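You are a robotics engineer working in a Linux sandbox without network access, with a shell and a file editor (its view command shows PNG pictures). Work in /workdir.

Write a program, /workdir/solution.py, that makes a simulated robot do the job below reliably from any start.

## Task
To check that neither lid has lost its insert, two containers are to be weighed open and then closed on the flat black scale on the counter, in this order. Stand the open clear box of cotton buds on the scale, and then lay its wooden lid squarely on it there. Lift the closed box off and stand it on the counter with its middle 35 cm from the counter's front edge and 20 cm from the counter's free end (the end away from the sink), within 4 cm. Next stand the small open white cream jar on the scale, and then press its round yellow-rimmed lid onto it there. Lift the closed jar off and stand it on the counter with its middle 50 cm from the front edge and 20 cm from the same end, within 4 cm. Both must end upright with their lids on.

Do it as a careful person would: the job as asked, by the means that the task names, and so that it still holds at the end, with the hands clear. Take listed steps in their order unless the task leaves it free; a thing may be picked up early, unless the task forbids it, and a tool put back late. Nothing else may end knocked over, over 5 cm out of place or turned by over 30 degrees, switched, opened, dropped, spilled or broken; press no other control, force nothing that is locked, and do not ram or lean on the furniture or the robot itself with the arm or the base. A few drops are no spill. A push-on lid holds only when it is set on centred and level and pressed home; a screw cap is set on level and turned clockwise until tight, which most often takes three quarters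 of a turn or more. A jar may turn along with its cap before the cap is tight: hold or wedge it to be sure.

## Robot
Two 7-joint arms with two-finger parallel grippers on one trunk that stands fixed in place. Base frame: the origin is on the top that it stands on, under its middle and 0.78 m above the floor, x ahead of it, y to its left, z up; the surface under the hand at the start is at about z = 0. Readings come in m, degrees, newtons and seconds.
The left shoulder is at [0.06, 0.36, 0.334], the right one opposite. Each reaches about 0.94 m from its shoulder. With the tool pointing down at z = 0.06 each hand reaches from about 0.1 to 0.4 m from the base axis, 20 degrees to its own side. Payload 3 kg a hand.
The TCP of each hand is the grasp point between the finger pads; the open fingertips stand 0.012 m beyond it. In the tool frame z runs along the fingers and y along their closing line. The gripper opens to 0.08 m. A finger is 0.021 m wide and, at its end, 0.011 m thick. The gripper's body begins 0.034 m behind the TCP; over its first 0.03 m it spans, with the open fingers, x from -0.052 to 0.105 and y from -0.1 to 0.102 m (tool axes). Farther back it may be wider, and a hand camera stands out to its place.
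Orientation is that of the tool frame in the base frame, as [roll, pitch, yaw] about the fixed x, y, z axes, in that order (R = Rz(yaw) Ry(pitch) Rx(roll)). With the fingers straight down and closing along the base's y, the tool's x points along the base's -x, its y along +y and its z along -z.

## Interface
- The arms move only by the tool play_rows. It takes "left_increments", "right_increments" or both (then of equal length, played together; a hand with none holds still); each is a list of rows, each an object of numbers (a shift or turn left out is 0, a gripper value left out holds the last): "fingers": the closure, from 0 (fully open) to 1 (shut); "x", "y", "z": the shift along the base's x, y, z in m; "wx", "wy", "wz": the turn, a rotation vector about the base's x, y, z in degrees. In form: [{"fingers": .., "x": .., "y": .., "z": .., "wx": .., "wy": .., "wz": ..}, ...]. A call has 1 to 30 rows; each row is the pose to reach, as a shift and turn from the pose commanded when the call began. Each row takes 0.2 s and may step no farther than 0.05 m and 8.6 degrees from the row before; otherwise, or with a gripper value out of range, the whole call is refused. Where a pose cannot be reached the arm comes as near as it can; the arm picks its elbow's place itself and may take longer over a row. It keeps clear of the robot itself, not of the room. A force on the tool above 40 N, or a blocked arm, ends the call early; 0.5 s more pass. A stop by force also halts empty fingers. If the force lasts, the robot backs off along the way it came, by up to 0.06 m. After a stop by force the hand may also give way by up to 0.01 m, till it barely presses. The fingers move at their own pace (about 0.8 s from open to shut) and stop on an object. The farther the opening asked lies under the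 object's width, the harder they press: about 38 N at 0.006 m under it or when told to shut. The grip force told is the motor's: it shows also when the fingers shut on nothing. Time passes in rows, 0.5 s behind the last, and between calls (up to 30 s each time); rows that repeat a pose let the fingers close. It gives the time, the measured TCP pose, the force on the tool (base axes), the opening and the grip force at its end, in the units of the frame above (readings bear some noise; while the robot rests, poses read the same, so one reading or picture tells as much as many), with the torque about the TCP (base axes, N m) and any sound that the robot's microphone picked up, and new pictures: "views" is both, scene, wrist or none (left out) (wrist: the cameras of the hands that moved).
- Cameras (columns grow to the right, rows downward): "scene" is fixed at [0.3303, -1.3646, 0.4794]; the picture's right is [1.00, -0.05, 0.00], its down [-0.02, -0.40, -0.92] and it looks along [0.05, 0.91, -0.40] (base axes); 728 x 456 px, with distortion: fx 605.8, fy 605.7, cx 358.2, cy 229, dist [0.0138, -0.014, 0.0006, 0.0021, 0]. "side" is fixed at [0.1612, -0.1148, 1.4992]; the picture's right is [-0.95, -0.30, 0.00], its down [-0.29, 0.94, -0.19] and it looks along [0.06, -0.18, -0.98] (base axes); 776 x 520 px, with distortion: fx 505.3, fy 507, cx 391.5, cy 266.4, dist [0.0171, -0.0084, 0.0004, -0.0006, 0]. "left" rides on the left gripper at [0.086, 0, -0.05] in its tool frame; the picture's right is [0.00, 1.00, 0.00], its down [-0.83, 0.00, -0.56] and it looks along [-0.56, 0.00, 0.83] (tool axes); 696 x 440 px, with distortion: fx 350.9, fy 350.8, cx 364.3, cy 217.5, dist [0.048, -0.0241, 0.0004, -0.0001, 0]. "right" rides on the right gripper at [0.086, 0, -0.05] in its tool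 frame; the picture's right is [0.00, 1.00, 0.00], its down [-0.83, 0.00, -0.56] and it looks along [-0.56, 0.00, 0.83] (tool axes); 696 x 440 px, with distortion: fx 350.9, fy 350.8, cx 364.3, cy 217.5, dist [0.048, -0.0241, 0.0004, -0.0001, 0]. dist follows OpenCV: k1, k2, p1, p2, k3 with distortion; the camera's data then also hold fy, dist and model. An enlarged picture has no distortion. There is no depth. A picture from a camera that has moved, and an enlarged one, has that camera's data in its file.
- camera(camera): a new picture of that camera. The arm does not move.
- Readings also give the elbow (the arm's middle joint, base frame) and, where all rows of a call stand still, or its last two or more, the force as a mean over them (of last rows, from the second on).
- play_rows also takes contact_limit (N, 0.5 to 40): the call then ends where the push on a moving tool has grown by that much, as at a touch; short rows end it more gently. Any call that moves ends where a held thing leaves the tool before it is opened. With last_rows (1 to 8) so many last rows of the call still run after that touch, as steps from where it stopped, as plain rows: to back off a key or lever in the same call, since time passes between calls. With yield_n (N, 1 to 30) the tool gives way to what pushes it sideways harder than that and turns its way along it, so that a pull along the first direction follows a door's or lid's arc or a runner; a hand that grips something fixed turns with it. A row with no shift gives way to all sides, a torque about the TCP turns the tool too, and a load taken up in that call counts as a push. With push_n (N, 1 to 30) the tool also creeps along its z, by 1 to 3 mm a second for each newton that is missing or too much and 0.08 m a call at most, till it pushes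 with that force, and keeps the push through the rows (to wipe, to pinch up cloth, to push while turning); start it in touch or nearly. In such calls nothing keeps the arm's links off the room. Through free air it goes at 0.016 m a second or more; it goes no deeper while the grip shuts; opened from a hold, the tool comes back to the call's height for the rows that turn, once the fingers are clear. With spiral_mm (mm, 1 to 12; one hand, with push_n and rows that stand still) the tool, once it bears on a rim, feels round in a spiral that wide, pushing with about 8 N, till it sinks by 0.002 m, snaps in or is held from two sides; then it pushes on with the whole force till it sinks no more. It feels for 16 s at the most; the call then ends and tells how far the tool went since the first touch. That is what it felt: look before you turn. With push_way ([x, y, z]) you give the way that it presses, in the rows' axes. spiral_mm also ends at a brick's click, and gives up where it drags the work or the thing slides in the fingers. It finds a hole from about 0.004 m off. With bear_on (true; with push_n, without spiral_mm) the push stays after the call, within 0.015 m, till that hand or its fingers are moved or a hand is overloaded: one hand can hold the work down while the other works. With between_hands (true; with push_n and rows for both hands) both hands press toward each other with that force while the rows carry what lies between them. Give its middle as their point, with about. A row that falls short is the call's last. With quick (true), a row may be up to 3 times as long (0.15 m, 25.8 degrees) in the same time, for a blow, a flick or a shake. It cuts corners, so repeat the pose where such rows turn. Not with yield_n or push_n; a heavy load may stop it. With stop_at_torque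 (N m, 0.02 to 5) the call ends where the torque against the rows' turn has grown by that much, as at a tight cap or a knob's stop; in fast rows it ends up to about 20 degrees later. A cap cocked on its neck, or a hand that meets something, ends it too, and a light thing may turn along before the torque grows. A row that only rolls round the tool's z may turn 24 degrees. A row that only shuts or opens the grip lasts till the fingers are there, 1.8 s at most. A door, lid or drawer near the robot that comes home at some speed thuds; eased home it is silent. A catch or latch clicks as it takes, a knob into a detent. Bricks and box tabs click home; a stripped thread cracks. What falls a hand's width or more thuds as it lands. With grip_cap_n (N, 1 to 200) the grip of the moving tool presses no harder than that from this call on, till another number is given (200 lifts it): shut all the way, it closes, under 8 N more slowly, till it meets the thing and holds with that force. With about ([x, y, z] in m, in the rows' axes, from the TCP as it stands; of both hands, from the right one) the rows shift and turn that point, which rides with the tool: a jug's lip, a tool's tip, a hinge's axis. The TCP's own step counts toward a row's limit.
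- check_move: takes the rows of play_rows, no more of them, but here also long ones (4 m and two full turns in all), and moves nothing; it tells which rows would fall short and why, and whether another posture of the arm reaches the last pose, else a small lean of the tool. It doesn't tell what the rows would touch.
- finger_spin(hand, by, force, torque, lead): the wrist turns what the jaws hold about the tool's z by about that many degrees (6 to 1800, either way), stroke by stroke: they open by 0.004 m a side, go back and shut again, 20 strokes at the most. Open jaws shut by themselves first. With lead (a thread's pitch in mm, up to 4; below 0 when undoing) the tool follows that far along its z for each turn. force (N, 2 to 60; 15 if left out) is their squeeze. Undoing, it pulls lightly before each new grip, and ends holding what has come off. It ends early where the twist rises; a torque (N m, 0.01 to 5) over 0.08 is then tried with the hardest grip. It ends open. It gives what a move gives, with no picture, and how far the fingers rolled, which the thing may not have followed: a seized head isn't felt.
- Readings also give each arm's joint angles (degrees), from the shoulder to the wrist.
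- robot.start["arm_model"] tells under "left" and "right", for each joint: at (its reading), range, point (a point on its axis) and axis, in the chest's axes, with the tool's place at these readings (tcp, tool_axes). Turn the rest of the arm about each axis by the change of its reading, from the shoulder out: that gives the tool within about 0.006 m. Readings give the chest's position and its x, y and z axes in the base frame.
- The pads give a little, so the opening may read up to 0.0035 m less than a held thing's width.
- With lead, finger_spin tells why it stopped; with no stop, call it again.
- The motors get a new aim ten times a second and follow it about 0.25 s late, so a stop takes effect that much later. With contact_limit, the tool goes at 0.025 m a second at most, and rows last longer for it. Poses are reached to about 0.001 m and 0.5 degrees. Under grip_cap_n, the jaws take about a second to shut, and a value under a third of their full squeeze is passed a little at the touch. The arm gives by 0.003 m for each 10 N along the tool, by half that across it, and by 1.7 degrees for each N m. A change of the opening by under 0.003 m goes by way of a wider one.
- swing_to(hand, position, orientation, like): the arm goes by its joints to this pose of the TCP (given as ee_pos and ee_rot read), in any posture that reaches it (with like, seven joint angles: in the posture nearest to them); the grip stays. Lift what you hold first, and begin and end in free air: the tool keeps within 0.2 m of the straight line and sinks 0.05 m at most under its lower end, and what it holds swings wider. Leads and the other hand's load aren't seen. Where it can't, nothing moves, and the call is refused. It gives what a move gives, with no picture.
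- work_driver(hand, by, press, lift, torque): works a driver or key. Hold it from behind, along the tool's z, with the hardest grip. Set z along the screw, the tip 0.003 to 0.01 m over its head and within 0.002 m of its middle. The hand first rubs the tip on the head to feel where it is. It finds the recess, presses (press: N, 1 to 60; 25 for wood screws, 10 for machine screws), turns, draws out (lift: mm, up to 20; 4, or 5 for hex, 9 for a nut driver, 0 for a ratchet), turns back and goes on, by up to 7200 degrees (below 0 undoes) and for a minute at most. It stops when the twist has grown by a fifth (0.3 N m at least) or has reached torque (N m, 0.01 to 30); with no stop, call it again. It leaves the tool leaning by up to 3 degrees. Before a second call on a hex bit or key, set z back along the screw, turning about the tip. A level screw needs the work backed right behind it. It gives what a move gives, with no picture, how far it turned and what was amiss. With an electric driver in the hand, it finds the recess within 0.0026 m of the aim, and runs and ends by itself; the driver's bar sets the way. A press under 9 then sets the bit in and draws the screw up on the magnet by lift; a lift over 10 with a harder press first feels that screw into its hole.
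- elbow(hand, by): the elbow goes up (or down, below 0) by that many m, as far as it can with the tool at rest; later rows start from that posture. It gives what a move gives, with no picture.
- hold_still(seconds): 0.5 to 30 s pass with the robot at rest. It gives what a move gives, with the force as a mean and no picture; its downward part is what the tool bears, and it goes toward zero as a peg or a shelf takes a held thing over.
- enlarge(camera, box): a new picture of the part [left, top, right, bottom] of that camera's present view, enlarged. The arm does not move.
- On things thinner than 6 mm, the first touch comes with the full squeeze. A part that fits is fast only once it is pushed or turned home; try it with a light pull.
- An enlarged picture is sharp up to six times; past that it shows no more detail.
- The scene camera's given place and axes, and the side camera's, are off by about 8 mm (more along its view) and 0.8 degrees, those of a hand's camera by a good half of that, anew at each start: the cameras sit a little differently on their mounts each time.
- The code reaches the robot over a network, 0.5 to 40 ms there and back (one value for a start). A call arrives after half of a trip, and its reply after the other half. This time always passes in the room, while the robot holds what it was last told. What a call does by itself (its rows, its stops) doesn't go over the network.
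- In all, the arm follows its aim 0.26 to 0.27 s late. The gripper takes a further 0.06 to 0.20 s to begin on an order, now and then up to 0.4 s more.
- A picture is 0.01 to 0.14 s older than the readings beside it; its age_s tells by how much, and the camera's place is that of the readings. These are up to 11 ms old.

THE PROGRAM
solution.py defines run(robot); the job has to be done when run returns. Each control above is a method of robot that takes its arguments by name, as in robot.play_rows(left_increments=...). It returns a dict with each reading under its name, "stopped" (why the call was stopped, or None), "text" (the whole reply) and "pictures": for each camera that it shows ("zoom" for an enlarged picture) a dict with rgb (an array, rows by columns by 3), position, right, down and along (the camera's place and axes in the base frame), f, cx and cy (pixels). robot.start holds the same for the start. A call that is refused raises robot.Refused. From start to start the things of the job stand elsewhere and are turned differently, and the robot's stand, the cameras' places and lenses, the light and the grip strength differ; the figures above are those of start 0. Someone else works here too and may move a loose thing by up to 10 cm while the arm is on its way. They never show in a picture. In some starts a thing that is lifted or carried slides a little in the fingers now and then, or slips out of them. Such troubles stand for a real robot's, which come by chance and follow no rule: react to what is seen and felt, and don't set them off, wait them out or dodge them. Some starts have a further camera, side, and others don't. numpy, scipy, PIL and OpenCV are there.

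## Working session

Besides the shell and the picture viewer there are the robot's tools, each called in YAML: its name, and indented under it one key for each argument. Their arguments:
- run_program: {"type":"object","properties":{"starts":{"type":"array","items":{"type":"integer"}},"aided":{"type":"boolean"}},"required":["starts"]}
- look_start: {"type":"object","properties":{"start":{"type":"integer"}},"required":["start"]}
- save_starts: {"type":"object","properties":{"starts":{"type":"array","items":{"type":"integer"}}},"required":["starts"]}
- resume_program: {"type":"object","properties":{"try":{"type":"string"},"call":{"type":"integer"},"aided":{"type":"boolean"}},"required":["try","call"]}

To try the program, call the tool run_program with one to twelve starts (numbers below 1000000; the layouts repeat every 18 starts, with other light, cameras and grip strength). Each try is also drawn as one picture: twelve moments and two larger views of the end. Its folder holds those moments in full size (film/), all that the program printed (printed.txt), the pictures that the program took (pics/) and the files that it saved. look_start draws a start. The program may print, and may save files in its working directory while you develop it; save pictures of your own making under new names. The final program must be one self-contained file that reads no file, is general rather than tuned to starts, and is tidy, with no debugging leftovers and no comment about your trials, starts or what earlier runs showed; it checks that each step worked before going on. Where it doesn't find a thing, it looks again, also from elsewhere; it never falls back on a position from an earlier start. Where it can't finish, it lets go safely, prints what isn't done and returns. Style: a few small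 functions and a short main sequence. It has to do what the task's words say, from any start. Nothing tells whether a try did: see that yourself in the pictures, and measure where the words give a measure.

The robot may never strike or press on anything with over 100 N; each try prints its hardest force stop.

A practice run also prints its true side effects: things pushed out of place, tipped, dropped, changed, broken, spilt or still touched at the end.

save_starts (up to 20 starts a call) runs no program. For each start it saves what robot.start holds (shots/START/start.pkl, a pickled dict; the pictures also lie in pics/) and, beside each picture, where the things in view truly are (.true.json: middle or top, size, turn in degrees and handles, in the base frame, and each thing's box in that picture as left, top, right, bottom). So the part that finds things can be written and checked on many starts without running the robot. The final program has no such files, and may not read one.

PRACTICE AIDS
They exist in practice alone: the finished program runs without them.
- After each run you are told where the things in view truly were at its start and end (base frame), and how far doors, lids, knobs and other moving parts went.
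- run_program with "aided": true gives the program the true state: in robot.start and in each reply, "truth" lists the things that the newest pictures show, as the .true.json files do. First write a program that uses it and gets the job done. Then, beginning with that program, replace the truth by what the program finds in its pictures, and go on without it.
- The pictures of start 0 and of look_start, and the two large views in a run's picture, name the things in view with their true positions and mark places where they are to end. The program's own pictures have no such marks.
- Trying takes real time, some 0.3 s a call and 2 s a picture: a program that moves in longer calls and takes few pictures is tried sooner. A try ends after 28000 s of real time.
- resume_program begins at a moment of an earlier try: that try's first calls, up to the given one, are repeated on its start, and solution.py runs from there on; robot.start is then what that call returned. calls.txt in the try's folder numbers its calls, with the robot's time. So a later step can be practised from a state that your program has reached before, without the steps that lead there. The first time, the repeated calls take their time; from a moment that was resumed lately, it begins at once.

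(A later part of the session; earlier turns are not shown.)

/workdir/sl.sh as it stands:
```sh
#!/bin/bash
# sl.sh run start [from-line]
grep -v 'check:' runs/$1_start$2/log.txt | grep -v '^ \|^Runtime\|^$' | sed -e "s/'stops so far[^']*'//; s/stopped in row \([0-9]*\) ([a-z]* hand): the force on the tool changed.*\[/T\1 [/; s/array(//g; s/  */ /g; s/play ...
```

```bash
cd /workdir; W=190 ./sl.sh 017 100 | grep -v settle | head -150
```

```text
[28|50s] detect yellow lid 18 0.41 [ 0.507 -0.16 0.012 0. ]
[28|50s] survey [-0.061 -0.55 ] wall 0.71 {'sca': [0.275, -0.088, 0.0, 0.0], 'woo': [0.617, -0.058, 0.0, -24.0], 'box': [0.478, 0.11, 0.0, 0.0], 'yel': [0.511, -0.16, 0.0, 0.0], 'jar': [0.16
[28|50s] stand_on_scale box
[28|50s] move box
[30|50s] plan 2 left 0 [0.4775 0.11 0.022 0. 0. ] via [0. 0.] lift 0.042 [0. 0.] end [ 0.275 -0.088 0.046 -30. 0. ]
[31|83s] detect box 1 1.17 [0.476 0.1115 0. 0. ]
[31|83s] fit 1 box [ 0.4762 0.1109 0. -0.3 ] share 0.86 
[31|83s] fit 2 box [ 0.4762 0.1108 0. -0.3 ] share 0.87 
[31|83s] fit 3 box [ 0.4762 0.1109 0. -0.3 ] share 0.88 
[33|90s] pr left [0.4762, 0.1111, 0.0223] F [0.5, 0.9, 0.6] gap 0.0801 
[34|92s] grip left 1 0.0694 28.8 [ 0.4762 0.1112 0.0223 -0.2 0.2 ]
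[36|98s] pr left [0.2752, -0.0879, 0.0465] F [-0.4, 0.0, 0.7] gap 0.0694 T11 
[37|100s] pr left [0.275, -0.088, 0.0463] F [0.7, 1.0, 0.5] gap 0.0694 T3 
[39|102s] detect box 1 1.25 [ 0.2765 -0.088 0.024 -30. ]
[39|102s] fit 4 box [ 0.2756 -0.0868 0.024 -30.1 ] share 0.71 
[39|102s] fit 5 box [ 0.2755 -0.0868 0.024 -30.2 ] share 0.79 
[39|102s] fit 6 box [ 0.2755 -0.0868 0.024 -30.1 ] share 0.78 
[42|109s] put_lid_on box
[44|109s] plan 5 left 0 [ 0.617 -0.058 0.016 -24. 0. ] via [0. 0.] lift 0.042 [0. 0.] end [ 0.2755 -0.0868 0.0857 -30.1 0. ]
[45|115s] detect box 1 1.24 [ 0.277 -0.0868 0.024 -30. ]
[45|115s] fit 7 box [ 0.2758 -0.0867 0.024 -30. ] share 0.72 
[45|115s] fit 8 box [ 0.2757 -0.0867 0.024 -30.1 ] share 0.74 
[45|115s] fit 9 box [ 0.2758 -0.0868 0.024 -30.1 ] share 0.74 
[46|121s] detect wooden lid 1 0.93 [ 0.617 -0.056 0. -24. ]
[46|121s] fit 10 wooden lid [ 0.6186 -0.0572 -0.0005 -21. ] share 1.00 
[46|121s] fit 11 wooden lid [ 0.6186 -0.0572 -0.0004 -21. ] share 1.00 
[46|121s] fit 12 wooden lid [ 0.6185 -0.0571 0. -21. ] share 1.00 
[51|130s] pr left [0.6187, -0.0573, 0.016] F [1.0, -0.3, 0.1] gap 0.0798 
[52|132s] grip left 1 0.0711 29.3 [ 0.619 -0.0568 0.0168 -20.8986 -0.2 ]
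[53|134s] pr left [0.5251, -0.0668, 0.0611] F [-0.5, 0.1, 0.8] gap 0.0002 stopped in row 8 (left hand): the held thing left the tool; the comman 
[53|134s] TROUBLE the left hand lost what it held
[80|183s] detect yellow lid 20 0.46 [ 0.507 -0.158 0.012 0. ]
[80|183s] survey [-0.061 -0.549] wall 0.71 {'sca': [0.275, -0.088, 0.0, 0.0], 'woo': [0.619, -0.052, 0.0, -24.0], 'box': [0.277, -0.086, 0.024, -30.0], 'yel': [0.511, -0.158, 0.0, 0.0], 'jar
[80|183s] put_lid_on box
[82|183s] plan 8 left 0 [ 0.619 -0.052 0.016 -24. 0. ] via [0. 0.] lift 0.042 [0. 0.] end [ 0.2765 -0.0855 0.0857 -30. 0. ]
[83|209s] detect box 1 1.25 [ 0.2765 -0.087 0.024 -30. ]
[83|209s] fit 13 box [ 0.2758 -0.0871 0.024 -30. ] share 0.71 
[83|209s] fit 14 box [ 0.2758 -0.087 0.024 -30. ] share 0.71 
[83|209s] fit 15 box [ 0.2757 -0.0871 0.024 -30.1 ] share 0.71 
[84|215s] detect wooden lid 1 0.93 [ 0.617 -0.052 0. -24. ]
[84|215s] fit 16 wooden lid [ 0.619 -0.0536 -0.0003 -26.4 ] share 1.00 
[84|215s] fit 17 wooden lid [ 0.619 -0.0536 -0.0002 -26.4 ] share 1.00 
[84|215s] fit 18 wooden lid [ 0.6188 -0.0536 0. -26.5 ] share 1.00 
[90|225s] pr left [0.6188, -0.0542, 0.0154] F [0.0, -0.4, -0.4] gap 0.0797 
[95|230s] grip left 1 0.0711 28.6 [ 0.6191 -0.0535 0.0167 -26.5007 0.2 ]
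[96|234s] fit 19 wooden lid [ 0.277 -0.0849 0.0837 -30.8002] share 0.68 
[96|234s] fit 20 wooden lid [ 0.277 -0.0848 0.0839 -30.7002] share 0.64 
[98|238s] pr left [0.2749, -0.0886, 0.0768] F [0.3, 0.1, 0.4] gap 0.0711 T8 
[99|239s] pr left [0.2752, -0.0888, 0.0768] F [0.1, -0.2, 0.8] gap 0.0711 T3 
[101|242s] detect wooden lid 1 0.89 [ 0.2751 -0.0881 0.0597 -30. ]
[101|242s] fit 21 wooden lid [ 0.2755 -0.0877 0.06 -31. ] share 1.00 
[101|242s] fit 22 wooden lid [ 0.2755 -0.0877 0.0601 -31. ] share 1.00 
[101|242s] fit 23 wooden lid [ 0.2757 -0.0878 0.0597 -31.1 ] share 1.00 
[104|248s] move wooden lid
[106|248s] plan 11 right 0.0405 [ 0.3104 -0.1087 0.0425 -31.1 -50. ] via [0. 0.] lift 0.020 [0. 0.] end [ 0.3241 -0.3692 0.0185 -30. -50. ]
[107|253s] detect wooden lid 1 0.83 [ 0.2757 -0.0878 0.0597 -30. ]
[107|253s] fit 24 wooden lid [ 0.2744 -0.0882 0.0565 -30.6 ] share 1.00 
[107|253s] fit 25 wooden lid [ 0.2744 -0.0881 0.0565 -30.8 ] share 1.00 
[107|253s] TILTED wooden lid
[110|259s] move wooden lid
[112|259s] plan 14 right 0 [ 0.2744 -0.0881 0.0725 149.2 0. ] via [0. 0.] lift 0.020 [0. 0.] end [ 0.439 -0.349 0.016 135. 0. ]
[114|266s] detect wooden lid 1 0.91 [ 0.2724 -0.0861 0.0565 -30. ]
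[114|266s] fit 26 wooden lid [ 0.2721 -0.0865 0.0576 -30.8 ] share 1.00 
[114|266s] fit 27 wooden lid [ 0.2719 -0.0865 0.0575 -30.8 ] share 1.00 
[114|266s] fit 28 wooden lid [ 0.2729 -0.087 0.0597 -30.8 ] share 0.74 
[118|276s] move wooden lid
[120|276s] plan 17 right 0.0405 [ 0.3077 -0.1077 0.0425 -30.8 -50. ] via [0. 0.] lift 0.020 [0. 0.] end [ 0.3241 -0.3692 0.0185 -30. -50. ]
[121|280s] detect wooden lid 1 0.82 [ 0.2769 -0.089 0.0597 -30. ]
[121|280s] fit 29 wooden lid [ 0.2743 -0.0881 0.0565 -30.8 ] share 1.00 
[121|280s] fit 30 wooden lid [ 0.2743 -0.0881 0.0564 -30.8 ] share 1.00 
[121|280s] TILTED wooden lid
[124|287s] move wooden lid
[126|287s] plan 20 right 0 [ 0.2743 -0.0881 0.0724 149.2 0. ] via [0. 0.] lift 0.020 [0. 0.] end [ 0.439 -0.349 0.016 135. 0. ]
[128|294s] detect wooden lid 1 0.90 [ 0.2703 -0.0861 0.0564 -30. ]
[128|294s] fit 31 wooden lid [ 0.2719 -0.0865 0.0575 -30.8 ] share 1.00 
[128|294s] fit 32 wooden lid [ 0.272 -0.0865 0.0576 -30.8 ] share 1.00 
[128|294s] fit 33 wooden lid [ 0.2727 -0.0871 0.0597 -30.8 ] share 0.77 
[132|303s] move wooden lid
[134|303s] plan 23 right 0.0405 [ 0.3075 -0.1078 0.0425 -30.8 -50. ] via [0. 0.] lift 0.020 [0. 0.] end [ 0.3241 -0.3692 0.0185 -30. -50. ]
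[135|308s] detect wooden lid 1 0.83 [ 0.2747 -0.0891 0.0597 -30. ]
[135|308s] fit 34 wooden lid [ 0.2739 -0.0881 0.0562 -31. ] share 1.00 
[135|308s] fit 35 wooden lid [ 0.2741 -0.0881 0.0565 -30.8 ] share 1.00 
[135|308s] TILTED wooden lid
[138|314s] move wooden lid
[140|314s] plan 26 right 0 [ 0.2741 -0.0881 0.0725 149.2 0. ] via [0. 0.] lift 0.020 [0. 0.] end [ 0.439 -0.349 0.016 135. 0. ]
[142|322s] detect wooden lid 1 0.90 [ 0.2701 -0.0861 0.0565 -30. ]
[142|322s] fit 36 wooden lid [ 0.2717 -0.0866 0.058 -30.8 ] share 1.00 
[142|322s] fit 37 wooden lid [ 0.2717 -0.0866 0.0579 -30.8 ] share 1.00 
[142|322s] fit 38 wooden lid [ 0.2724 -0.0871 0.0597 -30.6 ] share 0.83 
[146|331s] move wooden lid
[148|331s] plan 29 right 0.0405 [ 0.3073 -0.1077 0.0425 -30.6 -50. ] via [0. 0.] lift 0.020 [0. 0.] end [ 0.3241 -0.3692 0.0185 -30. -50. ]
[149|335s] detect wooden lid 1 0.83 [ 0.2764 -0.0891 0.0597 -30. ]
[149|335s] fit 39 wooden lid [ 0.2742 -0.0881 0.0564 -30.8 ] share 1.00 
[149|335s] fit 40 wooden lid [ 0.2742 -0.0881 0.0563 -30.8 ] share 1.00 
[149|335s] TILTED wooden lid
[152|341s] move wooden lid
[154|341s] plan 32 right 0 [ 0.2742 -0.0881 0.0723 149.2 0. ] via [0. 0.] lift 0.020 [0. 0.] end [ 0.439 -0.349 0.016 135. 0. ]
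[156|348s] detect wooden lid 1 0.90 [ 0.2702 -0.0861 0.0563 -30. ]
[156|348s] fit 41 wooden lid [ 0.2716 -0.0867 0.0574 -30.8 ] share 1.00 
[156|348s] fit 42 wooden lid [ 0.2718 -0.0867 0.0575 -30.8 ] share 1.00 
[156|348s] fit 43 wooden lid [ 0.2725 -0.0873 0.0597 -30.8 ] share 0.78 
[160|357s] move wooden lid
[162|357s] plan 35 right 0.0405 [ 0.3073 -0.108 0.0425 -30.8 -50. ] via [0. 0.] lift 0.020 [0. 0.] end [ 0.3241 -0.3692 0.0185 -30. -50. ]
[163|362s] detect wooden lid 1 0.83 [ 0.2765 -0.0873 0.0597 -30. ]
[163|362s] fit 44 wooden lid [ 0.2743 -0.0879 0.0564 -30.8 ] share 1.00 
[163|362s] fit 45 wooden lid [ 0.2743 -0.0879 0.0565 -30.8 ] share 1.00 
[163|362s] TILTED wooden lid
[166|368s] TROUBLE the box does not stay as it is put
[186|404s] detect box 18 0.38 [ -0.0565 0.2445 0.012 -90. ]
[186|404s] detect yellow lid 18 0.39 [ 0.507 -0.16 0.012 0. ]
[186|404s] survey [-0.061 -0.549] wall 0.71 {'sca': [0.275, -0.088, 0.0, 0.0], 'woo': [0.275, -0.088, 0.06, -30.0], 'yel': [0.511, -0.16, 0.0, 0.0], 'jar': [0.161, 0.174, 0.0, 0.0]} [[0.8, -
[186|404s] move wooden lid
[188|404s] plan 38 right 0 [ 0.275 -0.088 0.0757 150. 0. ] via [0. 0.] lift 0.020 [0. 0.] end [ 0.439 -0.349 0.016 135. 0. ]
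[190|432s] detect wooden lid 1 0.94 [ 0.273 -0.088 0.0597 -30. ]
[190|432s] fit 46 wooden lid [ 0.2721 -0.0866 0.0576 -30.8 ] share 1.00 
[190|432s] fit 47 wooden lid [ 0.2721 -0.0866 0.0575 -30.8 ] share 1.00 
[190|432s] fit 48 wooden lid [ 0.2729 -0.0871 0.0597 -30.8 ] share 0.76 
[194|441s] move wooden lid
[196|441s] plan 41 right 0.0405 [ 0.3077 -0.1078 0.0425 -30.8 -50. ] via [0. 0.] lift 0.020 [0. 0.] end [ 0.3241 -0.3692 0.0185 -30. -50. ]
[197|446s] detect wooden lid 1 0.83 [ 0.2769 -0.0891 0.0597 -30. ]
[197|446s] fit 49 wooden lid [ 0.2743 -0.0881 0.0564 -30.8 ] share 1.00 
[197|446s] fit 50 wooden lid [ 0.2743 -0.0881 0.0563 -30.8 ] share 1.00 
[197|446s] TILTED wooden lid
[200|451s] move wooden lid
[202|451s] plan 44 right 0 [ 0.2743 -0.0881 0.0723 149.2 0. ] via [0. 0.] lift 0.020 [0. 0.] end [ 0.439 -0.349 0.016 135. 0. ]
[204|459s] detect wooden lid 1 0.89 [ 0.2703 -0.0861 0.0563 -30. ]
[204|459s] fit 51 wooden lid [ 0.272 -0.0867 0.0582 -30.8 ] share 1.00 
[204|459s] fit 52 wooden lid [ 0.2719 -0.0867 0.0582 -30.8 ] share 1.00 
[204|459s] fit 53 wooden lid [ 0.2724 -0.0871 0.0597 -30.8 ] share 0.98 
[208|468s] move wooden lid
[210|468s] plan 47 right 0.0405 [ 0.3072 -0.1078 0.0425 -30.8 -50. ] via [0. 0.] lift 0.020 [0. 0.] end [ 0.3241 -0.3692 0.0185 -30. -50. ]
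[211|472s] detect wooden lid 1 0.84 [ 0.2764 -0.0891 0.0597 -30. ]
[211|472s] fit 54 wooden lid [ 0.2744 -0.0883 0.0564 -30.8 ] share 1.00 
[211|472s] fit 55 wooden lid [ 0.2744 -0.0883 0.0565 -30.8 ] share 1.00 
[211|472s] TILTED wooden lid
[214|478s] move wooden lid
[216|478s] plan 50 right 0 [ 0.2744 -0.0883 0.0725 149.2 0. ] via [0. 0.] lift 0.020 [0. 0.] end [ 0.439 -0.349 0.016 135. 0. ]
[218|486s] detect wooden lid 1 0.90 [ 0.2704 -0.0863 0.0565 -30. ]
[218|486s] fit 56 wooden lid [ 0.2718 -0.0868 0.0578 -30.8 ] share 1.00 
[218|486s] fit 57 wooden lid [ 0.2718 -0.0868 0.0577 -30.8 ] share 1.00 
[218|486s] fit 58 wooden lid [ 0.2725 -0.0874 0.0597 -30.8 ] share 0.87 
[222|495s] move wooden lid
[224|495s] plan 53 right 0.0405 [ 0.3073 -0.1081 0.0425 -30.8 -50. ] via [0. 0.] lift 0.020 [0. 0.] end [ 0.3241 -0.3692 0.0185 -30. -50. ]
[225|500s] detect wooden lid 1 0.84 [ 0.2765 -0.0894 0.0597 -30. ]
[225|500s] fit 59 wooden lid [ 0.2743 -0.0883 0.0563 -30.8 ] share 1.00 
[225|500s] fit 60 wooden lid [ 0.2743 -0.0883 0.0562 -30.8 ] share 1.00 
[225|500s] TILTED wooden lid
[228|506s] move wooden lid
[230|506s] plan 56 right 0 [ 0.2743 -0.0883 0.0722 149.2 0. ] via [0. 0.] lift 0.020 [0. 0.] end [ 0.439 -0.349 0.016 135. 0. ]
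[232|514s] detect wooden lid 1 0.89 [ 0.2723 -0.0863 0.0562 -30. ]
```

```bash
cd /workdir; cat main.py
```

```text
"""Weigh a box of cotton buds and a cream jar, open and closed, and stand them at their places.

A hand's pose is [x, y, z, heading, lean]: its camera looks along the heading, and a positive lean
points the fingers that way. A thing's place is [x, y, height of its underside, yaw].
Lengths are in m and angles in degrees.
"""
import warnings
from collections import namedtuple
from contextlib import suppress
from itertools import product

import cv2
import numpy as np
from scipy import ndimage, spatial
from scipy.spatial.transform import Rotation

# A level outline: half length, half width (None for a circle) and height above the underside.
Ring = namedtuple("Ring", "a b z")
# body: the thing's size; mark: the patch that it is known by; least: the match that counts as found.
Kind = namedtuple("Kind", "body mark least")
KINDS = {
    "scale": Kind(Ring(0.15, 0.15, 0.024), Ring(0.15, 0.15, 0.024), 0.55),
    "box": Kind(Ring(0.045, 0.035, 0.04), Ring(0.036, 0.03, 0.006), 0.55),
    "wooden lid": Kind(Ring(0.046, 0.036, 0.011), Ring(0.046, 0.036, 0.011), 0.38),
    "jar": Kind(Ring(0.032, None, 0.049), Ring(0.031, None, 0.047), 0.35),
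    "yellow lid": Kind(Ring(0.036, None, 0.01), Ring(0.036, None, 0.01), 0.33),
}
OUTLINES = {
    "box": [Ring(0.0443, 0.0344, 0.002), Ring(0.0443, 0.0344, 0.04)],
    "wooden lid": [Ring(0.0453, 0.0353, 0.0043), Ring(0.0453, 0.0353, 0.011)],
    "cream": [Ring(0.031, None, 0.049)],
    "jar": [Ring(0.031, None, 0.008), Ring(0.032, None, 0.049)],
    "yellow lid": [Ring(0.0346, None, 0.001), Ring(0.0346, None, 0.0087), Ring(0.0331, None, 0.01)],
}
# The TCP lies z above the underside and off the middle by ahead (see ahead()); gap is the width that
# is held, and turn the heading's angle to the thing's length. A thing's first grip is its best.
Grip = namedtuple("Grip", "z ahead leans gap turn", defaults=[0])
GRIPS = {
    "box": [Grip(0.022, 0, (0, 15, -15), 0.0695),
            *(Grip(0.03, wall, (0, 15, -15), 0.001, turn)
              for wall, turn in ((0.044j, 90), (-0.044j, 90), (0.034j, 0), (-0.034j, 0)))],
    "wooden lid": [Grip(0.016, 0, (0,), 0.071)],
    "jar": [Grip(0.036, 0, (0, 15, -15, -25, -35, -45), 0.063),
            Grip(0.043, 0, (0, 10, -10, 20, -20, 30, -30, 40, -40, -50, -60), 0.063)],
    "yellow lid": [Grip(0.0145, 0, (0,), 0.071)],
}
PRESSES = [Grip(0.024, 0, (0, 15), 0), Grip(0.024, -0.022, (15, 30, 45), 0)]
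# seat: the shut lid's underside above the container's; press: the force that sets it home;
# snaps: the lid then holds; grip: on the closed container; goal: from the front edge and the free end.
Pair = namedtuple("Pair", "container lid seat press snaps grip goal")
PAIRS = (
    # The loose wooden lid overhangs, so the closed box is taken by its end, from under the lid.
    Pair("box", "wooden lid", 0.0357, 4, False, Grip(0.0185, 0.0405, (-50,), 0.0695), (0.35, 0.20)),
    Pair("jar", "yellow lid", 0.043, 12, True, Grip(0.046, 0, (0, 15, -15), 0.071), (0.50, 0.20)),
)
SEATS = {pair.lid: pair.seat for pair in PAIRS}
# What a thing may come to lean on when it slips from the fingers.
PROPS = [(name, "scale") for name in GRIPS] + [(pair.lid, pair.container) for pair in PAIRS]
NUDGE = Grip(0.016, 0, (0,), 0)
Plan = namedtuple("Plan", "arm grip way grasp carry")
SCALE_TOP = KINDS["scale"].body.z
CRUISE = 0.30
CELL = 0.005
UP = np.array([0, 0, 1.0, 0, 0])
COMPASS = [np.array([np.cos(angle), np.sin(angle), 0, 0]) for angle in np.radians(range(0, 360, 15))]
ROW, COLUMN = np.mgrid[:440, :696]
FINGERS = (ROW > 290) & (abs(COLUMN - 364) > 90) & (abs(COLUMN - 364) < 1.3 * ROW - 160)


class Trouble(Exception):
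    """A step did not go as planned."""


# ---------------------------------------------------------------- seeing

def grid(x0, x1, y0, y1, step, z):
    return np.stack(np.meshgrid(np.arange(x0, x1, step), np.arange(y0, y1, step), [z],
                                indexing="ij"), -1)[:, :, 0]


def ramp(value, zero, one):
    return np.clip((value - zero) / (one - zero), 0, 1)


def blur(image, sigma):
    return cv2.GaussianBlur(np.ascontiguousarray(image), (0, 0), sigma)


def depth_in(ring, x, y, yaw):
    """How far points, given from the ring's middle, lie inside it."""
    if ring.b is None:
        return ring.a - np.hypot(x, y)
    turned = (x + 1j * y) * np.exp(-1j * np.radians(yaw))
    return np.minimum(ring.a - abs(turned.real), ring.b - abs(turned.imag))


def around(place, reach):
    return place[0] - reach, place[0] + reach, place[1] - reach, place[1] + reach


class Picture:
    """A hand camera's picture, with the counter's colour scaled to 1."""

    def __init__(self, data, white, shift):
        self.rgb = data["rgb"].astype(np.float32) / white
        self.axes = np.array([data["right"], data["down"], data["along"]])
        self.place = data["position"] + shift @ self.axes
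        self.f, self.centre, self.dist = data["f"], np.array([data["cx"], data["cy"]]), data["dist"]

    def project(self, points):
        seen = (points - self.place) @ self.axes.T
        xy = seen[..., :2] / np.maximum(seen[..., 2:], 1e-3)
        r2 = np.minimum((xy ** 2).sum(-1, keepdims=True), 2.5)
        return xy * (1 + self.dist[0] * r2 + self.dist[1] * r2 ** 2) * self.f + self.centre

    def sample(self, pixels, hide=FINGERS):
        rgb = np.where(hide[..., None], np.float32("nan"), self.rgb)
        return cv2.remap(rgb, pixels.astype(np.float32), None, cv2.INTER_LINEAR, borderValue=(np.nan,) * 3)

    def plan_view(self, points):
        return self.sample(self.project(points))


def counter_colour(shots):
    pixels = np.concatenate([shot["rgb"][:280:4, ::4].reshape(-1, 3) for shot in shots])
    grey = pixels.mean(1)
    return np.median(pixels[grey >= np.median(grey)], 0).astype(np.float32)


def mount_shift(shots):
    """How far the camera sits from its given place, from where it sees the open, dark fingertips."""
    light = np.max([blur(shot["rgb"].max(2), 0.8) for shot in shots], 0)
    dark = FINGERS & (light < np.percentile(light[300:, 100:600], [4, 50]) @ [0.45, 0.55])
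    labels, count = ndimage.label(ndimage.binary_opening(dark, iterations=2))
    if count < 2:
        raise Trouble("the fingertips are not seen")
    boxes = ndimage.find_objects(labels)
    left, right = sorted((boxes[i] for i in np.argsort(np.bincount(labels.ravel())[1:])[-2:]),
                         key=lambda box: box[1].start)
    corners = np.array([[left[1].stop, left[0].start], [right[1].start, right[0].start]]) - 0.5
    xy = (corners - [shots[0]["cx"], shots[0]["cy"]]) / shots[0]["f"]
    xy /= 1 + shots[0]["dist"][0] * (xy ** 2).sum(1, keepdims=True)
    return np.array([0, 0.034, 0.103]) - np.append(xy.mean(0), 1) * 0.08 / (xy[1, 0] - xy[0, 0])


def likeness(name, view):
    """How much each pixel of a plan view looks like the named thing, from 0 to about 1.

    The box is known by the stripes of its buds; there the number is complex, at twice their yaw.
    """
    if name == "box":
        grey = view.mean(-1)
        slope = np.dot(np.stack(np.gradient(blur(grey, 0.5) - blur(grey, 1.3)), -1), [1, 1j])
        stripes = (slope / (abs(slope) + 0.006)) ** 2
        return -stripes / 0.6 * ramp(blur(grey, 1.5), 0.18, 0.33)
    r, g, b = np.moveaxis(blur(view, 0.6), -1, 0) + 0.02
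    warm, red = (r - b) / r, (r - g) / r
    hue = red / np.maximum(warm, 0.1)
    return {"scale": ramp(g, 0.55, 0.35),
            "wooden lid": ramp(warm, 0.2, 0.45) * ramp(hue, 0.24, 0.32),
            "yellow lid": ramp(warm, 0.25, 0.6) * ramp(hue, 0.4, 0.32),
            "jar": ramp(warm - 3 * abs(red - warm / 3), 0.01, 0.08) * ramp(warm, 0.4, 0.3) * ramp(g, 0.3, 0.5)}[name]


def match(name, pictures, area, z):
    """Score and place of the best match for a thing whose underside is at z."""
    mark, step, band = KINDS[name].mark, {"scale": 0.004, "box": 0.0015}.get(name, 0.002), 0.012
    points = grid(*area, step, z + mark.z)
    cue = np.nanmean([likeness(name, picture.plan_view(points)) for picture in pictures], 0)
    reach = int((np.hypot(mark.a, mark.b or 0) + 2 * band) / step)
    x, y = np.mgrid[-reach:reach + 1, -reach:reach + 1] * step
    found = []
    for yaw in range(-90, 90, 6) if mark.b and mark.b != mark.a else [0]:
        depth = depth_in(mark, x, y, yaw)
        inside = (depth > 0) & (depth < (0.011 if name == "yellow lid" else 1))
        border = (depth > -band) & ~inside
        turned = cue * np.exp(-2j * np.radians(yaw) * (name == "box"))
        kernel = inside / inside.sum() - border / border.sum()
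        score = cv2.filter2D(np.nan_to_num(turned.real).astype(np.float32), -1, kernel)
        found.append((score.max(), np.array([*points.reshape(-1, 3)[score.argmax(), :2], z, yaw])))
    return max(found, key=lambda item: item[0])


def detect(name, pictures, area, heights, demand=1.0):
    score, place = max((match(name, pictures, area, z) for z in heights), key=lambda item: item[0])
    return place if score > demand * KINDS[name].least else None


def outline_points(rings, place=(0, 0, 0, 0)):
    """Points all round the rings of a thing at this place."""
    circle = np.exp(2j * np.pi * np.arange(48) / 48)
    square = np.array([1, 1 + 1j, 1j, -1 + 1j, -1, -1 - 1j, -1j, 1 - 1j])
    points = [(p.real, p.imag, ring.z) for ring in rings
              for p in (ring.a * circle if ring.b is None else ring.a * square.real + 1j * ring.b * square.imag)]
    return Rotation.from_euler("z", place[3], True).apply(points) + place[:3]


def contrast(outline, rgb, on_scale):
    """A measure of colour that is higher inside the named outline than around it."""
    r, g, b = np.moveaxis(rgb, -1, 0)
    if outline == "box":
        return np.minimum(g, 0.4) if on_scale else 6 * (g - r) - g
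    return g if outline == "jar" else r - b


def fit(picture, outline, place, free_z=False):
    """Refine a place so that the thing's outline lies on the picture's edges; also the share that does."""
    rings = OUTLINES[outline]
    slack = np.array([0.001, 0.001, 0.001 * free_z, 1.0 * bool(rings[0].b)])
    offsets = np.arange(-30, 30.1, 0.25)

    def hull(change):
        return spatial.ConvexHull(picture.project(outline_points(rings, place + change * slack)))

    def outside(change, pixels):
        sides = hull(change).equations
        return pixels @ sides[:, :2].T + sides[:, 2]

    for span in (7, 2, 1, 0.5):
        shape = hull(np.zeros(4))
        corners = shape.points[np.append(shape.vertices, shape.vertices[0])]
        along = np.append(0, np.cumsum(np.linalg.norm(np.diff(corners, axis=0), axis=1)))
        spots = np.stack([np.interp(np.linspace(0, along[-1], 160), along, c) for c in corners.T], -1)
        outward = shape.equations[outside(np.zeros(4), spots).argmax(1), :2]
        rgb = picture.sample(spots[:, None] + offsets[:, None] * outward[:, None], hide=ROW < 0)
        profiles = contrast(outline, rgb, place[2] > SCALE_TOP / 2)
        drop = np.nan_to_num(-ndimage.gaussian_filter(profiles, (1, 5), order=(0, 1), mode="nearest"))
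        # The edge of one bright bud must not outweigh those of two clear walls.
        edge = np.sqrt(drop.clip(0, np.percentile(drop.max(1), 30) if outline == "box" and span > 2 else 1))
        motion = np.array([-outside(change, spots).max(1) for change in np.eye(4)])
        changes = np.array(list(product(*(np.linspace(-span, span, 11) if s else [0] for s in slack))))
        index = np.round((changes @ motion - offsets[0]) * 4).astype(int).clip(0, len(offsets) - 1)
        best = edge[np.arange(len(spots)), index].sum(1).argmax()
        place = place + changes[best] * slack
    close = drop[:, abs(offsets) < 5]
    return place, np.mean((abs(close.argmax(1) - close.shape[1] // 2) < 7) & (close.max(1) > 0))


def held_place(picture, name, gripped):
    """The place of a lid in the fingers; its height is the one it was gripped at, unless it has slid."""
    slid = fit(picture, name, gripped, free_z=True)[0]
    return slid if abs(slid[2] - gripped[2]) > 0.0012 else fit(picture, name, gripped)[0]


def counter_corner(pictures, scale):
    """x of the counter's front edge and y of its free end: the long lines that all views agree on."""
    points = grid(scale[0] - 0.6, scale[0] + 0.35, scale[1] - 0.8, scale[1] + 0.8, 0.003, 0)
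    slopes = np.abs([np.gradient(blur(picture.plan_view(points).mean(-1), 1.5)) for picture in pictures])
    across, along = np.nan_to_num(np.nanmean(slopes, 0))
    x, y = points[:, 0, 0], points[0, :, 1]
    fronts = np.median(across[:, abs(y - scale[1]) < 0.45], 1) * (x < scale[0] - 0.17)
    front = x[fronts.argmax()]
    ends = np.percentile(along[x > front], 35, 0) * (abs(y - scale[1]) > 0.17)
    if min(fronts.max(), ends.max()) < 0.004:
        raise Trouble("the counter's edges are not seen")
    return front, y[ends.argmax()]


def stereo_points(one, other, points):
    """Points above the counter, from two pictures that were taken side by side."""
    one, other = sorted((one, other), key=lambda picture: picture.place[1])
    a, b = (picture.plan_view(points).mean(-1) * 160 for picture in (one, other))
    matcher = cv2.StereoSGBM_create(-4, 64, 5, 200, 1600, 1, 31, 12, 60, 2)
    shift = matcher.compute(*(np.nan_to_num(view).clip(0, 255).astype(np.uint8) for view in (a, b))) / 16
    row, column = np.nonzero((shift > 3) & (abs(cv2.Sobel(blur(a, 1), -1, 1, 0)) > 16))
    shift = shift[row, column]
    alike = abs(a[row, column] - blur(b, 0.8)[row, np.round(column - shift).astype(int)]) < 25
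    shift = shift * (points[0, 1, 1] - points[0, 0, 1])
    rise = shift / (shift + other.place[1] - one.place[1])
    return (points[row, column] + (one.place - points[row, column]) * rise[:, None])[alike]


def without_specks(mask, least):
    labels, count = ndimage.label(ndimage.binary_dilation(mask))
    return mask & (np.bincount(labels[mask], minlength=count + 1)[labels] >= least)


def height_map(strips, cells):
    """How high things stand on each cell, where two pairs of pictures agree; the back wall is filled in."""
    x, y = cells[:, 0, 0], cells[0, :, 1]
    points = grid(x[0], x[-1] + 0.3, y[0] - 0.3, y[-1] + 0.3, 0.0022, 0)
    clouds = [stereo_points(*pair, points) for strip in strips for pair in zip(strip, strip[1:])]
    # Close to the trunk, what stands high is the moving arm itself.
    clouds = [cloud[(cloud[:, 0] > 0.2) | (cloud[:, 2] < 0.12)] for cloud in clouds]
    bins = [np.append(x, x[-1] + CELL) - CELL / 2, np.append(y, y[-1] + CELL) - CELL / 2, np.arange(0, 0.25, 0.01)]
    hits = [np.histogramdd(cloud, bins)[0] > 0 for cloud in clouds]
    solid = np.any(hits, 0) & (sum(ndimage.maximum_filter(hit, 3).astype(int) for hit in hits) >= 2)
    heights = (without_specks(solid, 12) * (bins[2][1:] * 1.1 + 0.005)).max(2)
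    votes = sum(hit[:, :, 2:].sum((1, 2)) for hit in hits)
    farthest = np.nonzero(votes > 0.3 * votes.max())[0][-1]
    heights[np.argmax(votes * (x > x[farthest] - 0.03)):] = 1
    return heights


# ---------------------------------------------------------------- moving
< truncated lines 296-626 >
...  if abs(place[2] - level) < 0.003 and share > (0.85 if name == "wooden lid" and level > floor else 0.4):
            self.tilted.discard(name)
            place = fit(picture, outline, at_height(place, level))[0]
        elif np.linalg.norm((place - guess)[:2]) < 0.035:
            self.tilted.add(name)
        else:
            raise Trouble(f"the {name} is not seen clearly")
        self.places[name] = place
        return place

    # Finding a free way.

    def covers(self, body, place, margin=0):
        return depth_in(body, self.cells[..., 0] - place[0], self.cells[..., 1] - place[1], place[3]) > -margin

    def room(self, *skip):
        """A function that gives the level distance from points to whatever stands higher than they."""
        heights = self.heights.copy()
        standing = [(KINDS[name].body, place) for name, place in self.places.items() if name not in skip]
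        standing += [(Ring(0.065, None, 0.4), np.append(arm.shoulder[:2], [0, 0])) for arm in self.arms]
        for body, place in standing:
            heights = np.maximum(heights, self.covers(body, place) * (place[2] + body.z))
        layers = np.array([cv2.distanceTransform(np.uint8(heights <= z + 0.001), cv2.DIST_L2, 5)
                           for z in np.arange(0, 0.42, CELL)]).transpose(1, 2, 0) * CELL

        def distance(points):
            index = ((points - self.cells[0, 0]) / CELL + [0.5, 0.5, 0.2]).astype(int)
            return layers[tuple(np.moveaxis(index.clip(0, np.subtract(layers.shape, 1)), -1, 0))]
        return distance

    def options(self, room, body, grip, source, target):
        """Cost, arm, grasp and end poses of the ways to move a thing, the most promising first."""
        found = []
        for arm in self.seeing():
            ends = [(arm.strain(room, [hover(end), end]), end) for end in grasps(body, grip, target)]
            for grasp in grasps(body, grip, source):
                price = arm.strain(room, [hover(grasp), grasp]) + abs(grasp[4]) / 30
                fitting = sorted(((cost + abs(end[3] - grasp[3]) / 180, end) for cost, end in ends
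                                  if end[4] == grasp[4] and cost + price < np.inf), key=lambda item: item[0])
                if fitting:
                    found.append((price + fitting[0][0], arm, grasp, [end for _, end in fitting[:5:2]]))
        return sorted(found, key=lambda item: item[0])

    def plan(self, room, body, grips, source, target):
        """An arm, its way to the grasp and its way on with the thing, all within its reach; or None."""
        for grip, heights in product(grips, ((0.042, 0.06), (0.075, 0.1, 0.13))):
            lifts = {max(height - source[2], 0.02) for height in heights}
            for _, arm, grasp, ends in self.options(room, body, grip, source, target)[:60]:
                paths = carries(arm, room, grasp, ends, load_points(body, grip, grasp[4]), lifts)
                ways = approaches(arm, room, hover(grasp)) if paths else []
                way = next((way for way in ways if arm.reaches([*way[1:], grasp])), None)
                for carry in paths if way else []:
                    if arm.reaches([*way[1:], grasp, *carry]):
                        return Plan(arm, grip, way[1:], grasp, carry)
        return None

    # Handling.

    def pick(self, plan, name, body, below=0):
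        """Look at a thing from close by and take it; False if it lies otherwise than was planned for."""
        arm, grip, way, grasp, carry = plan
        was_tilted = name in self.tilted
        place = self.spot(arm.picture(*way), name, self.places[name])
        fresh = min(grasps(body, grip._replace(leans=[grasp[4]]), place - [0, 0, below, 0]),
                    key=lambda pose: abs(pose[3] - grasp[3]))
        if np.any(abs(fresh - grasp)[:4] > [0.015, 0.015, 0.008, 12]) or was_tilted != (name in self.tilted):
            return False
        arm.go(hover(fresh), (hover(fresh) + fresh) / 2 + 0.01 * UP)
        arm.settle((hover(fresh) + fresh) / 2 + 0.01 * UP)
        if arm.touch(fresh):
            raise Trouble(f"a finger met something beside the {name}")
        arm.settle(fresh)
        arm.grip(1)
        if abs(arm.gap - grip.gap) > 0.004:
            arm.grip(0)
            raise Trouble(f"the {name} is not in the fingers")
        arm.trail = [arm.pose, *carry[:-1]]
        return True

    def move(self, name, body, grips, target, below=0):
        """Carry a thing to a place; a closed container goes by its lid's name and reaches so far below it."""
        plan = self.plan(self.room(name), body, grips, self.places[name] - [0, 0, below, 0], target)
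        if plan is None:
            raise Trouble(f"no hand has a free way to move the {name}")
        if self.pick(plan, name, body, below):
            arm = plan.arm
            arm.go(*plan.carry[:-1], step=0.03)
            if not arm.touch(plan.carry[-1] - 0.008 * UP):
                self.pressed.discard(name)
                raise Trouble(f"the {name} did not meet its stand")
            arm.grip(0)
            self.let_go[name] = arm.pose
            self.spot(arm.picture(hover(arm.pose)), name, target + [0, 0, below, 0])

    def stroke(self, room, grip, place, slide):
        """An arm, its way and a pose at a place, from which the fingertips can slide on so far; or None."""
        poses = product(self.seeing(), grasps(Ring(0, None, 0), grip, place))
        for arm, pose in cheapest(poses, lambda c: c[0].strain(room, [hover(c[1]), c[1], c[1] + slide]), 10):
            for way in approaches(arm, room, hover(pose)):
                if arm.reaches([*way[1:], pose, pose + slide]):
                    return arm, way[1:], pose
        return None

    def slides(self, name, room):
        """Shifts that would take a flat thing to where a hand has room to grip it, the easiest first."""
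        place, body = self.places[name], KINDS[name].body

        def cost(shift):
            clear = min(room(outline_points([body._replace(z=0.003)], place + shift * part)).min() for part in (0.4, 0.7, 1))
            if clear < 0.006 or self.support(place + 1.3 * shift) < self.support(place):
                return np.inf
            return 10 * np.linalg.norm(shift) + min(
                arm.strain(room, [hover(grasp), grasp])
                for arm in self.seeing() for grasp in grasps(body, GRIPS[name][0], place + shift))

        return cheapest([length * way for length in np.arange(0.04, 0.15, 0.02) for way in COMPASS], cost, 6)

    def drag(self, name):
        """Slide a lid out of a tight spot, under the shut fingertips."""
        room, before = self.room(name), self.places[name]
        before[2] = self.support(before)
        for shift, grip in product(self.slides(name, room), PRESSES):
            slide = np.append(shift, 0)
            if found := self.stroke(room, grip, before + 0.006 * shift / np.linalg.norm(shift), slide):
                break
        else:
            raise Trouble(f"no hand can take the {name}")
        arm, way, press = found
        moved = (self.spot(arm.picture(*way), name, before) - before)[:2]
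        if np.linalg.norm(moved) > 0.02:
            return
        press[:2] += moved
        arm.grip(1)
        arm.go(press + 0.03 * UP)
        if not arm.touch(press - 0.006 * UP):
            raise Trouble(f"the {name} was not under the fingers")
        arm.play(dense([arm.pose, arm.pose + slide], 0.006), push_n=4, push_way=[0, 0, -1])
        arm.go(hover(press + slide))
        arm.grip(0)
        self.spot(arm.picture(arm.pose), name, before + shift)

    def nudge_off(self, name, prop):
        """Push a fallen thing off the prop's edge with the shut fingertips; False if it doesn't lean there."""
        place, body, edge = self.places[name], KINDS[name].body, KINDS[prop].body

        def depth(points):
            return depth_in(edge, *(points[..., :2] - self.places[prop][:2]).T, self.places[prop][3]).max()

        # The lid of a leaning, closed container stands farther out than the container's foot.
        gap = 0.03 if place[2] > SCALE_TOP else 0.004
        if depth(place) > (0 if prop == "scale" else -0.01) or depth(outline_points([body], place)) < -gap:
            return False
        away = min(COMPASS, key=lambda way: depth(place + 0.05 * way))
        slide = np.append(away, 0) * (0.1 + depth(place))
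        found = self.stroke(self.room(name), NUDGE, at_height(place - 0.075 * away, self.places[prop][2] + edge.z), slide)
        if found:
            arm, way, pose = found
            arm.go(*way)
            arm.grip(1)
            arm.touch(pose)
            arm.touch(arm.pose + slide, 8)
            self.clear_hands()
        return bool(found)

    def seat(self, arm, pair, seated):
        """Press the held lid on, shifting it a little until it snaps, or sinks from the rim to its seat."""
        arm.snapped, rim = False, 0
        for shift, twist in ((0, 0), (0.002, 0), (-0.002, 0), (0.0015j, 0), (-0.0015j, 0),
                             (0, 1.5), (0, -1.5), (0.004, 0), (-0.004, 0), (0, 0)):
            above = ahead(seated, shift) + [0, 0, 0.011, twist, 0]
            arm.go(at_height(arm.pose, max(above[2], arm.pose[2] - 0.01)), above)
            arm.settle(above)
            met = arm.touch(above - 0.018 * UP, pair.press)
            rim = max(rim, arm.pose[2])
            if arm.snapped or (met and seated[2] - 0.003 < arm.pose[2] < max(seated[2] + 0.002, rim - 0.0035)):
                return
        raise Trouble(f"the {pair.lid} does not go on")

    # The steps.

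    def stand_on_scale(self, pair):
        name, body, room = pair.container, KINDS[pair.container].body, self.room(pair.container)

        def later(yaw):
            """How hard it will be to take the closed container off again."""
            ways = self.options(room, body, pair.grip, self.pan(yaw), self.goal(pair))
            return ways[0][0] if ways else np.inf

        self.move(name, body, GRIPS[name], self.pan(min(range(-90, 90, 15), key=later) if body.b else 0))

    def put_lid_on(self, pair):
        body, lid, before = KINDS[pair.lid].body, self.places[pair.lid], self.places[pair.container]
        self.pressed.discard(pair.lid)
        grips = [] if pair.lid in self.tilted else GRIPS[pair.lid]
        plan = self.plan(self.room(pair.lid), body, grips, lid, before + [0, 0, pair.seat + 0.01, 0])
        if plan is None:
            return self.drag(pair.lid)
        arm, way, carry = plan.arm, plan.way, plan.carry
        # The container is measured with the camera and heading that will bring the lid, so that errors cancel.
        look = at_height(carry[-1], before[2] + 0.1)
        container = self.spot(arm.picture(*arm.over(look), look), pair.container, before)
        if np.linalg.norm((container - before)[:2]) > 0.02:
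            return
        if not self.pick(plan._replace(way=[*arm.over(way[-2]), *way[-2:]]), pair.lid, body):
            return
        hang = arm.pose[2] - self.places[pair.lid][2]
        held = held_place(arm.picture(*carry[:-1], step=0.03), pair.lid, arm.pose[:4] - [0, 0, hang, 0])
        heading = arm.pose[3]
        if body.b:
            held = squared(held, arm.pose)
            container = squared(container, self.let_go[pair.container]) if pair.container in self.let_go else container
            heading += seen_from(arm.pose, container)[1] - seen_from(arm.pose, held)[1]
        seated = np.array([*container[:2], container[2] + pair.seat + arm.pose[2] - held[2], heading, 0])
        self.seat(arm, pair, ahead(seated, -seen_from(arm.pose, held)[0]))
        arm.grip(0)
        self.pressed.add(pair.lid)
        del self.places[pair.container]
        self.spot(arm.picture(hover(arm.pose)), pair.lid, container + [0, 0, pair.seat, 0])

    def next_step(self, pair):
        lid = KINDS[pair.lid].body
        if self.shut(pair):
            self.move(pair.lid, lid._replace(z=pair.seat + lid.z), [pair.grip], self.goal(pair), pair.seat)
        elif self.covered(pair):
            self.move(pair.lid, lid, GRIPS[pair.lid], self.spare_place())
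        elif pair.lid not in self.places or pair.container not in self.places:
            raise Trouble(f"the {pair.container} or its lid is not found")
        elif self.on_pan(self.places[pair.container]):
            self.put_lid_on(pair)
        else:
            self.stand_on_scale(pair)

    def park(self, arm):
        """Take an empty hand home by a free way, and give its arm the posture that it began with."""
        ways = [way[-2::-1] for way in approaches(arm, self.room(*KINDS), arm.pose)]
        arm.go(*next((way for way in ways if arm.reaches(way)), arm.over(arm.home)))
        turn = rotation(arm.home).as_euler("xyz", True)
        arm.note(self.robot.swing_to(hand=arm.name, position=arm.home[:3].tolist(), orientation=turn.tolist(),
                                     like=arm.posture), 0)

    def clear_hands(self):
        """Put back whatever is still held, and take the hands home."""
        for arm in self.arms:
            if arm.posture is None and arm.pose[2] < 0.4:
                arm.go(arm.pose + [-0.04, 0, 0.42 - arm.pose[2], 0, 0])
        for arm in sorted(self.arms, key=lambda arm: -arm.side * arm.pose[1]):
            if arm.trail:
                arm.put_back()
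            if arm.pose[2] < 0.07 or arm.gap < 0.078:
                arm.go(hover(arm.pose))
            if arm.gap < 0.078:
                arm.grip(0)
            if arm.posture is None or self.heights is None:
                arm.go(arm.home)
                arm.posture = list(arm.reply[arm.name + "_joint angles"])
            elif np.linalg.norm((arm.pose - arm.home)[:3]) > 0.02:
                self.park(arm)

    def work(self, offset):
        """Look over the counter and do what is left to do; True if nothing was."""
        self.clear_hands()
        self.survey(offset)
        if any(self.nudge_off(name, prop) for name, prop in PROPS if {name, prop} <= set(self.places)):
            self.survey(offset)
        todo = [pair for pair in PAIRS if not self.done(pair)]
        for pair in todo:
            for _ in range(10):
                if not self.done(pair):
                    self.next_step(pair)
                    self.clear_hands()
            if not self.done(pair):
                raise Trouble(f"the {pair.container} does not stay as it is put")
        return not todo


def run(robot):
    warnings.simplefilter("ignore")
    job = Job(robot)
    for offset in (0, 0.06, -0.04) * 3:
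        try:
            if job.work(offset):
                print("Both containers were weighed open and closed, and stand shut at their places.")
                return
        except (Trouble, robot.Refused) as trouble:
            print(f"Looking again: {trouble}.")
    with suppress(Trouble, robot.Refused):
        job.clear_hands()
    print("Not done:", ", ".join(pair.container for pair in PAIRS if not job.done(pair)) or "the last check")
```

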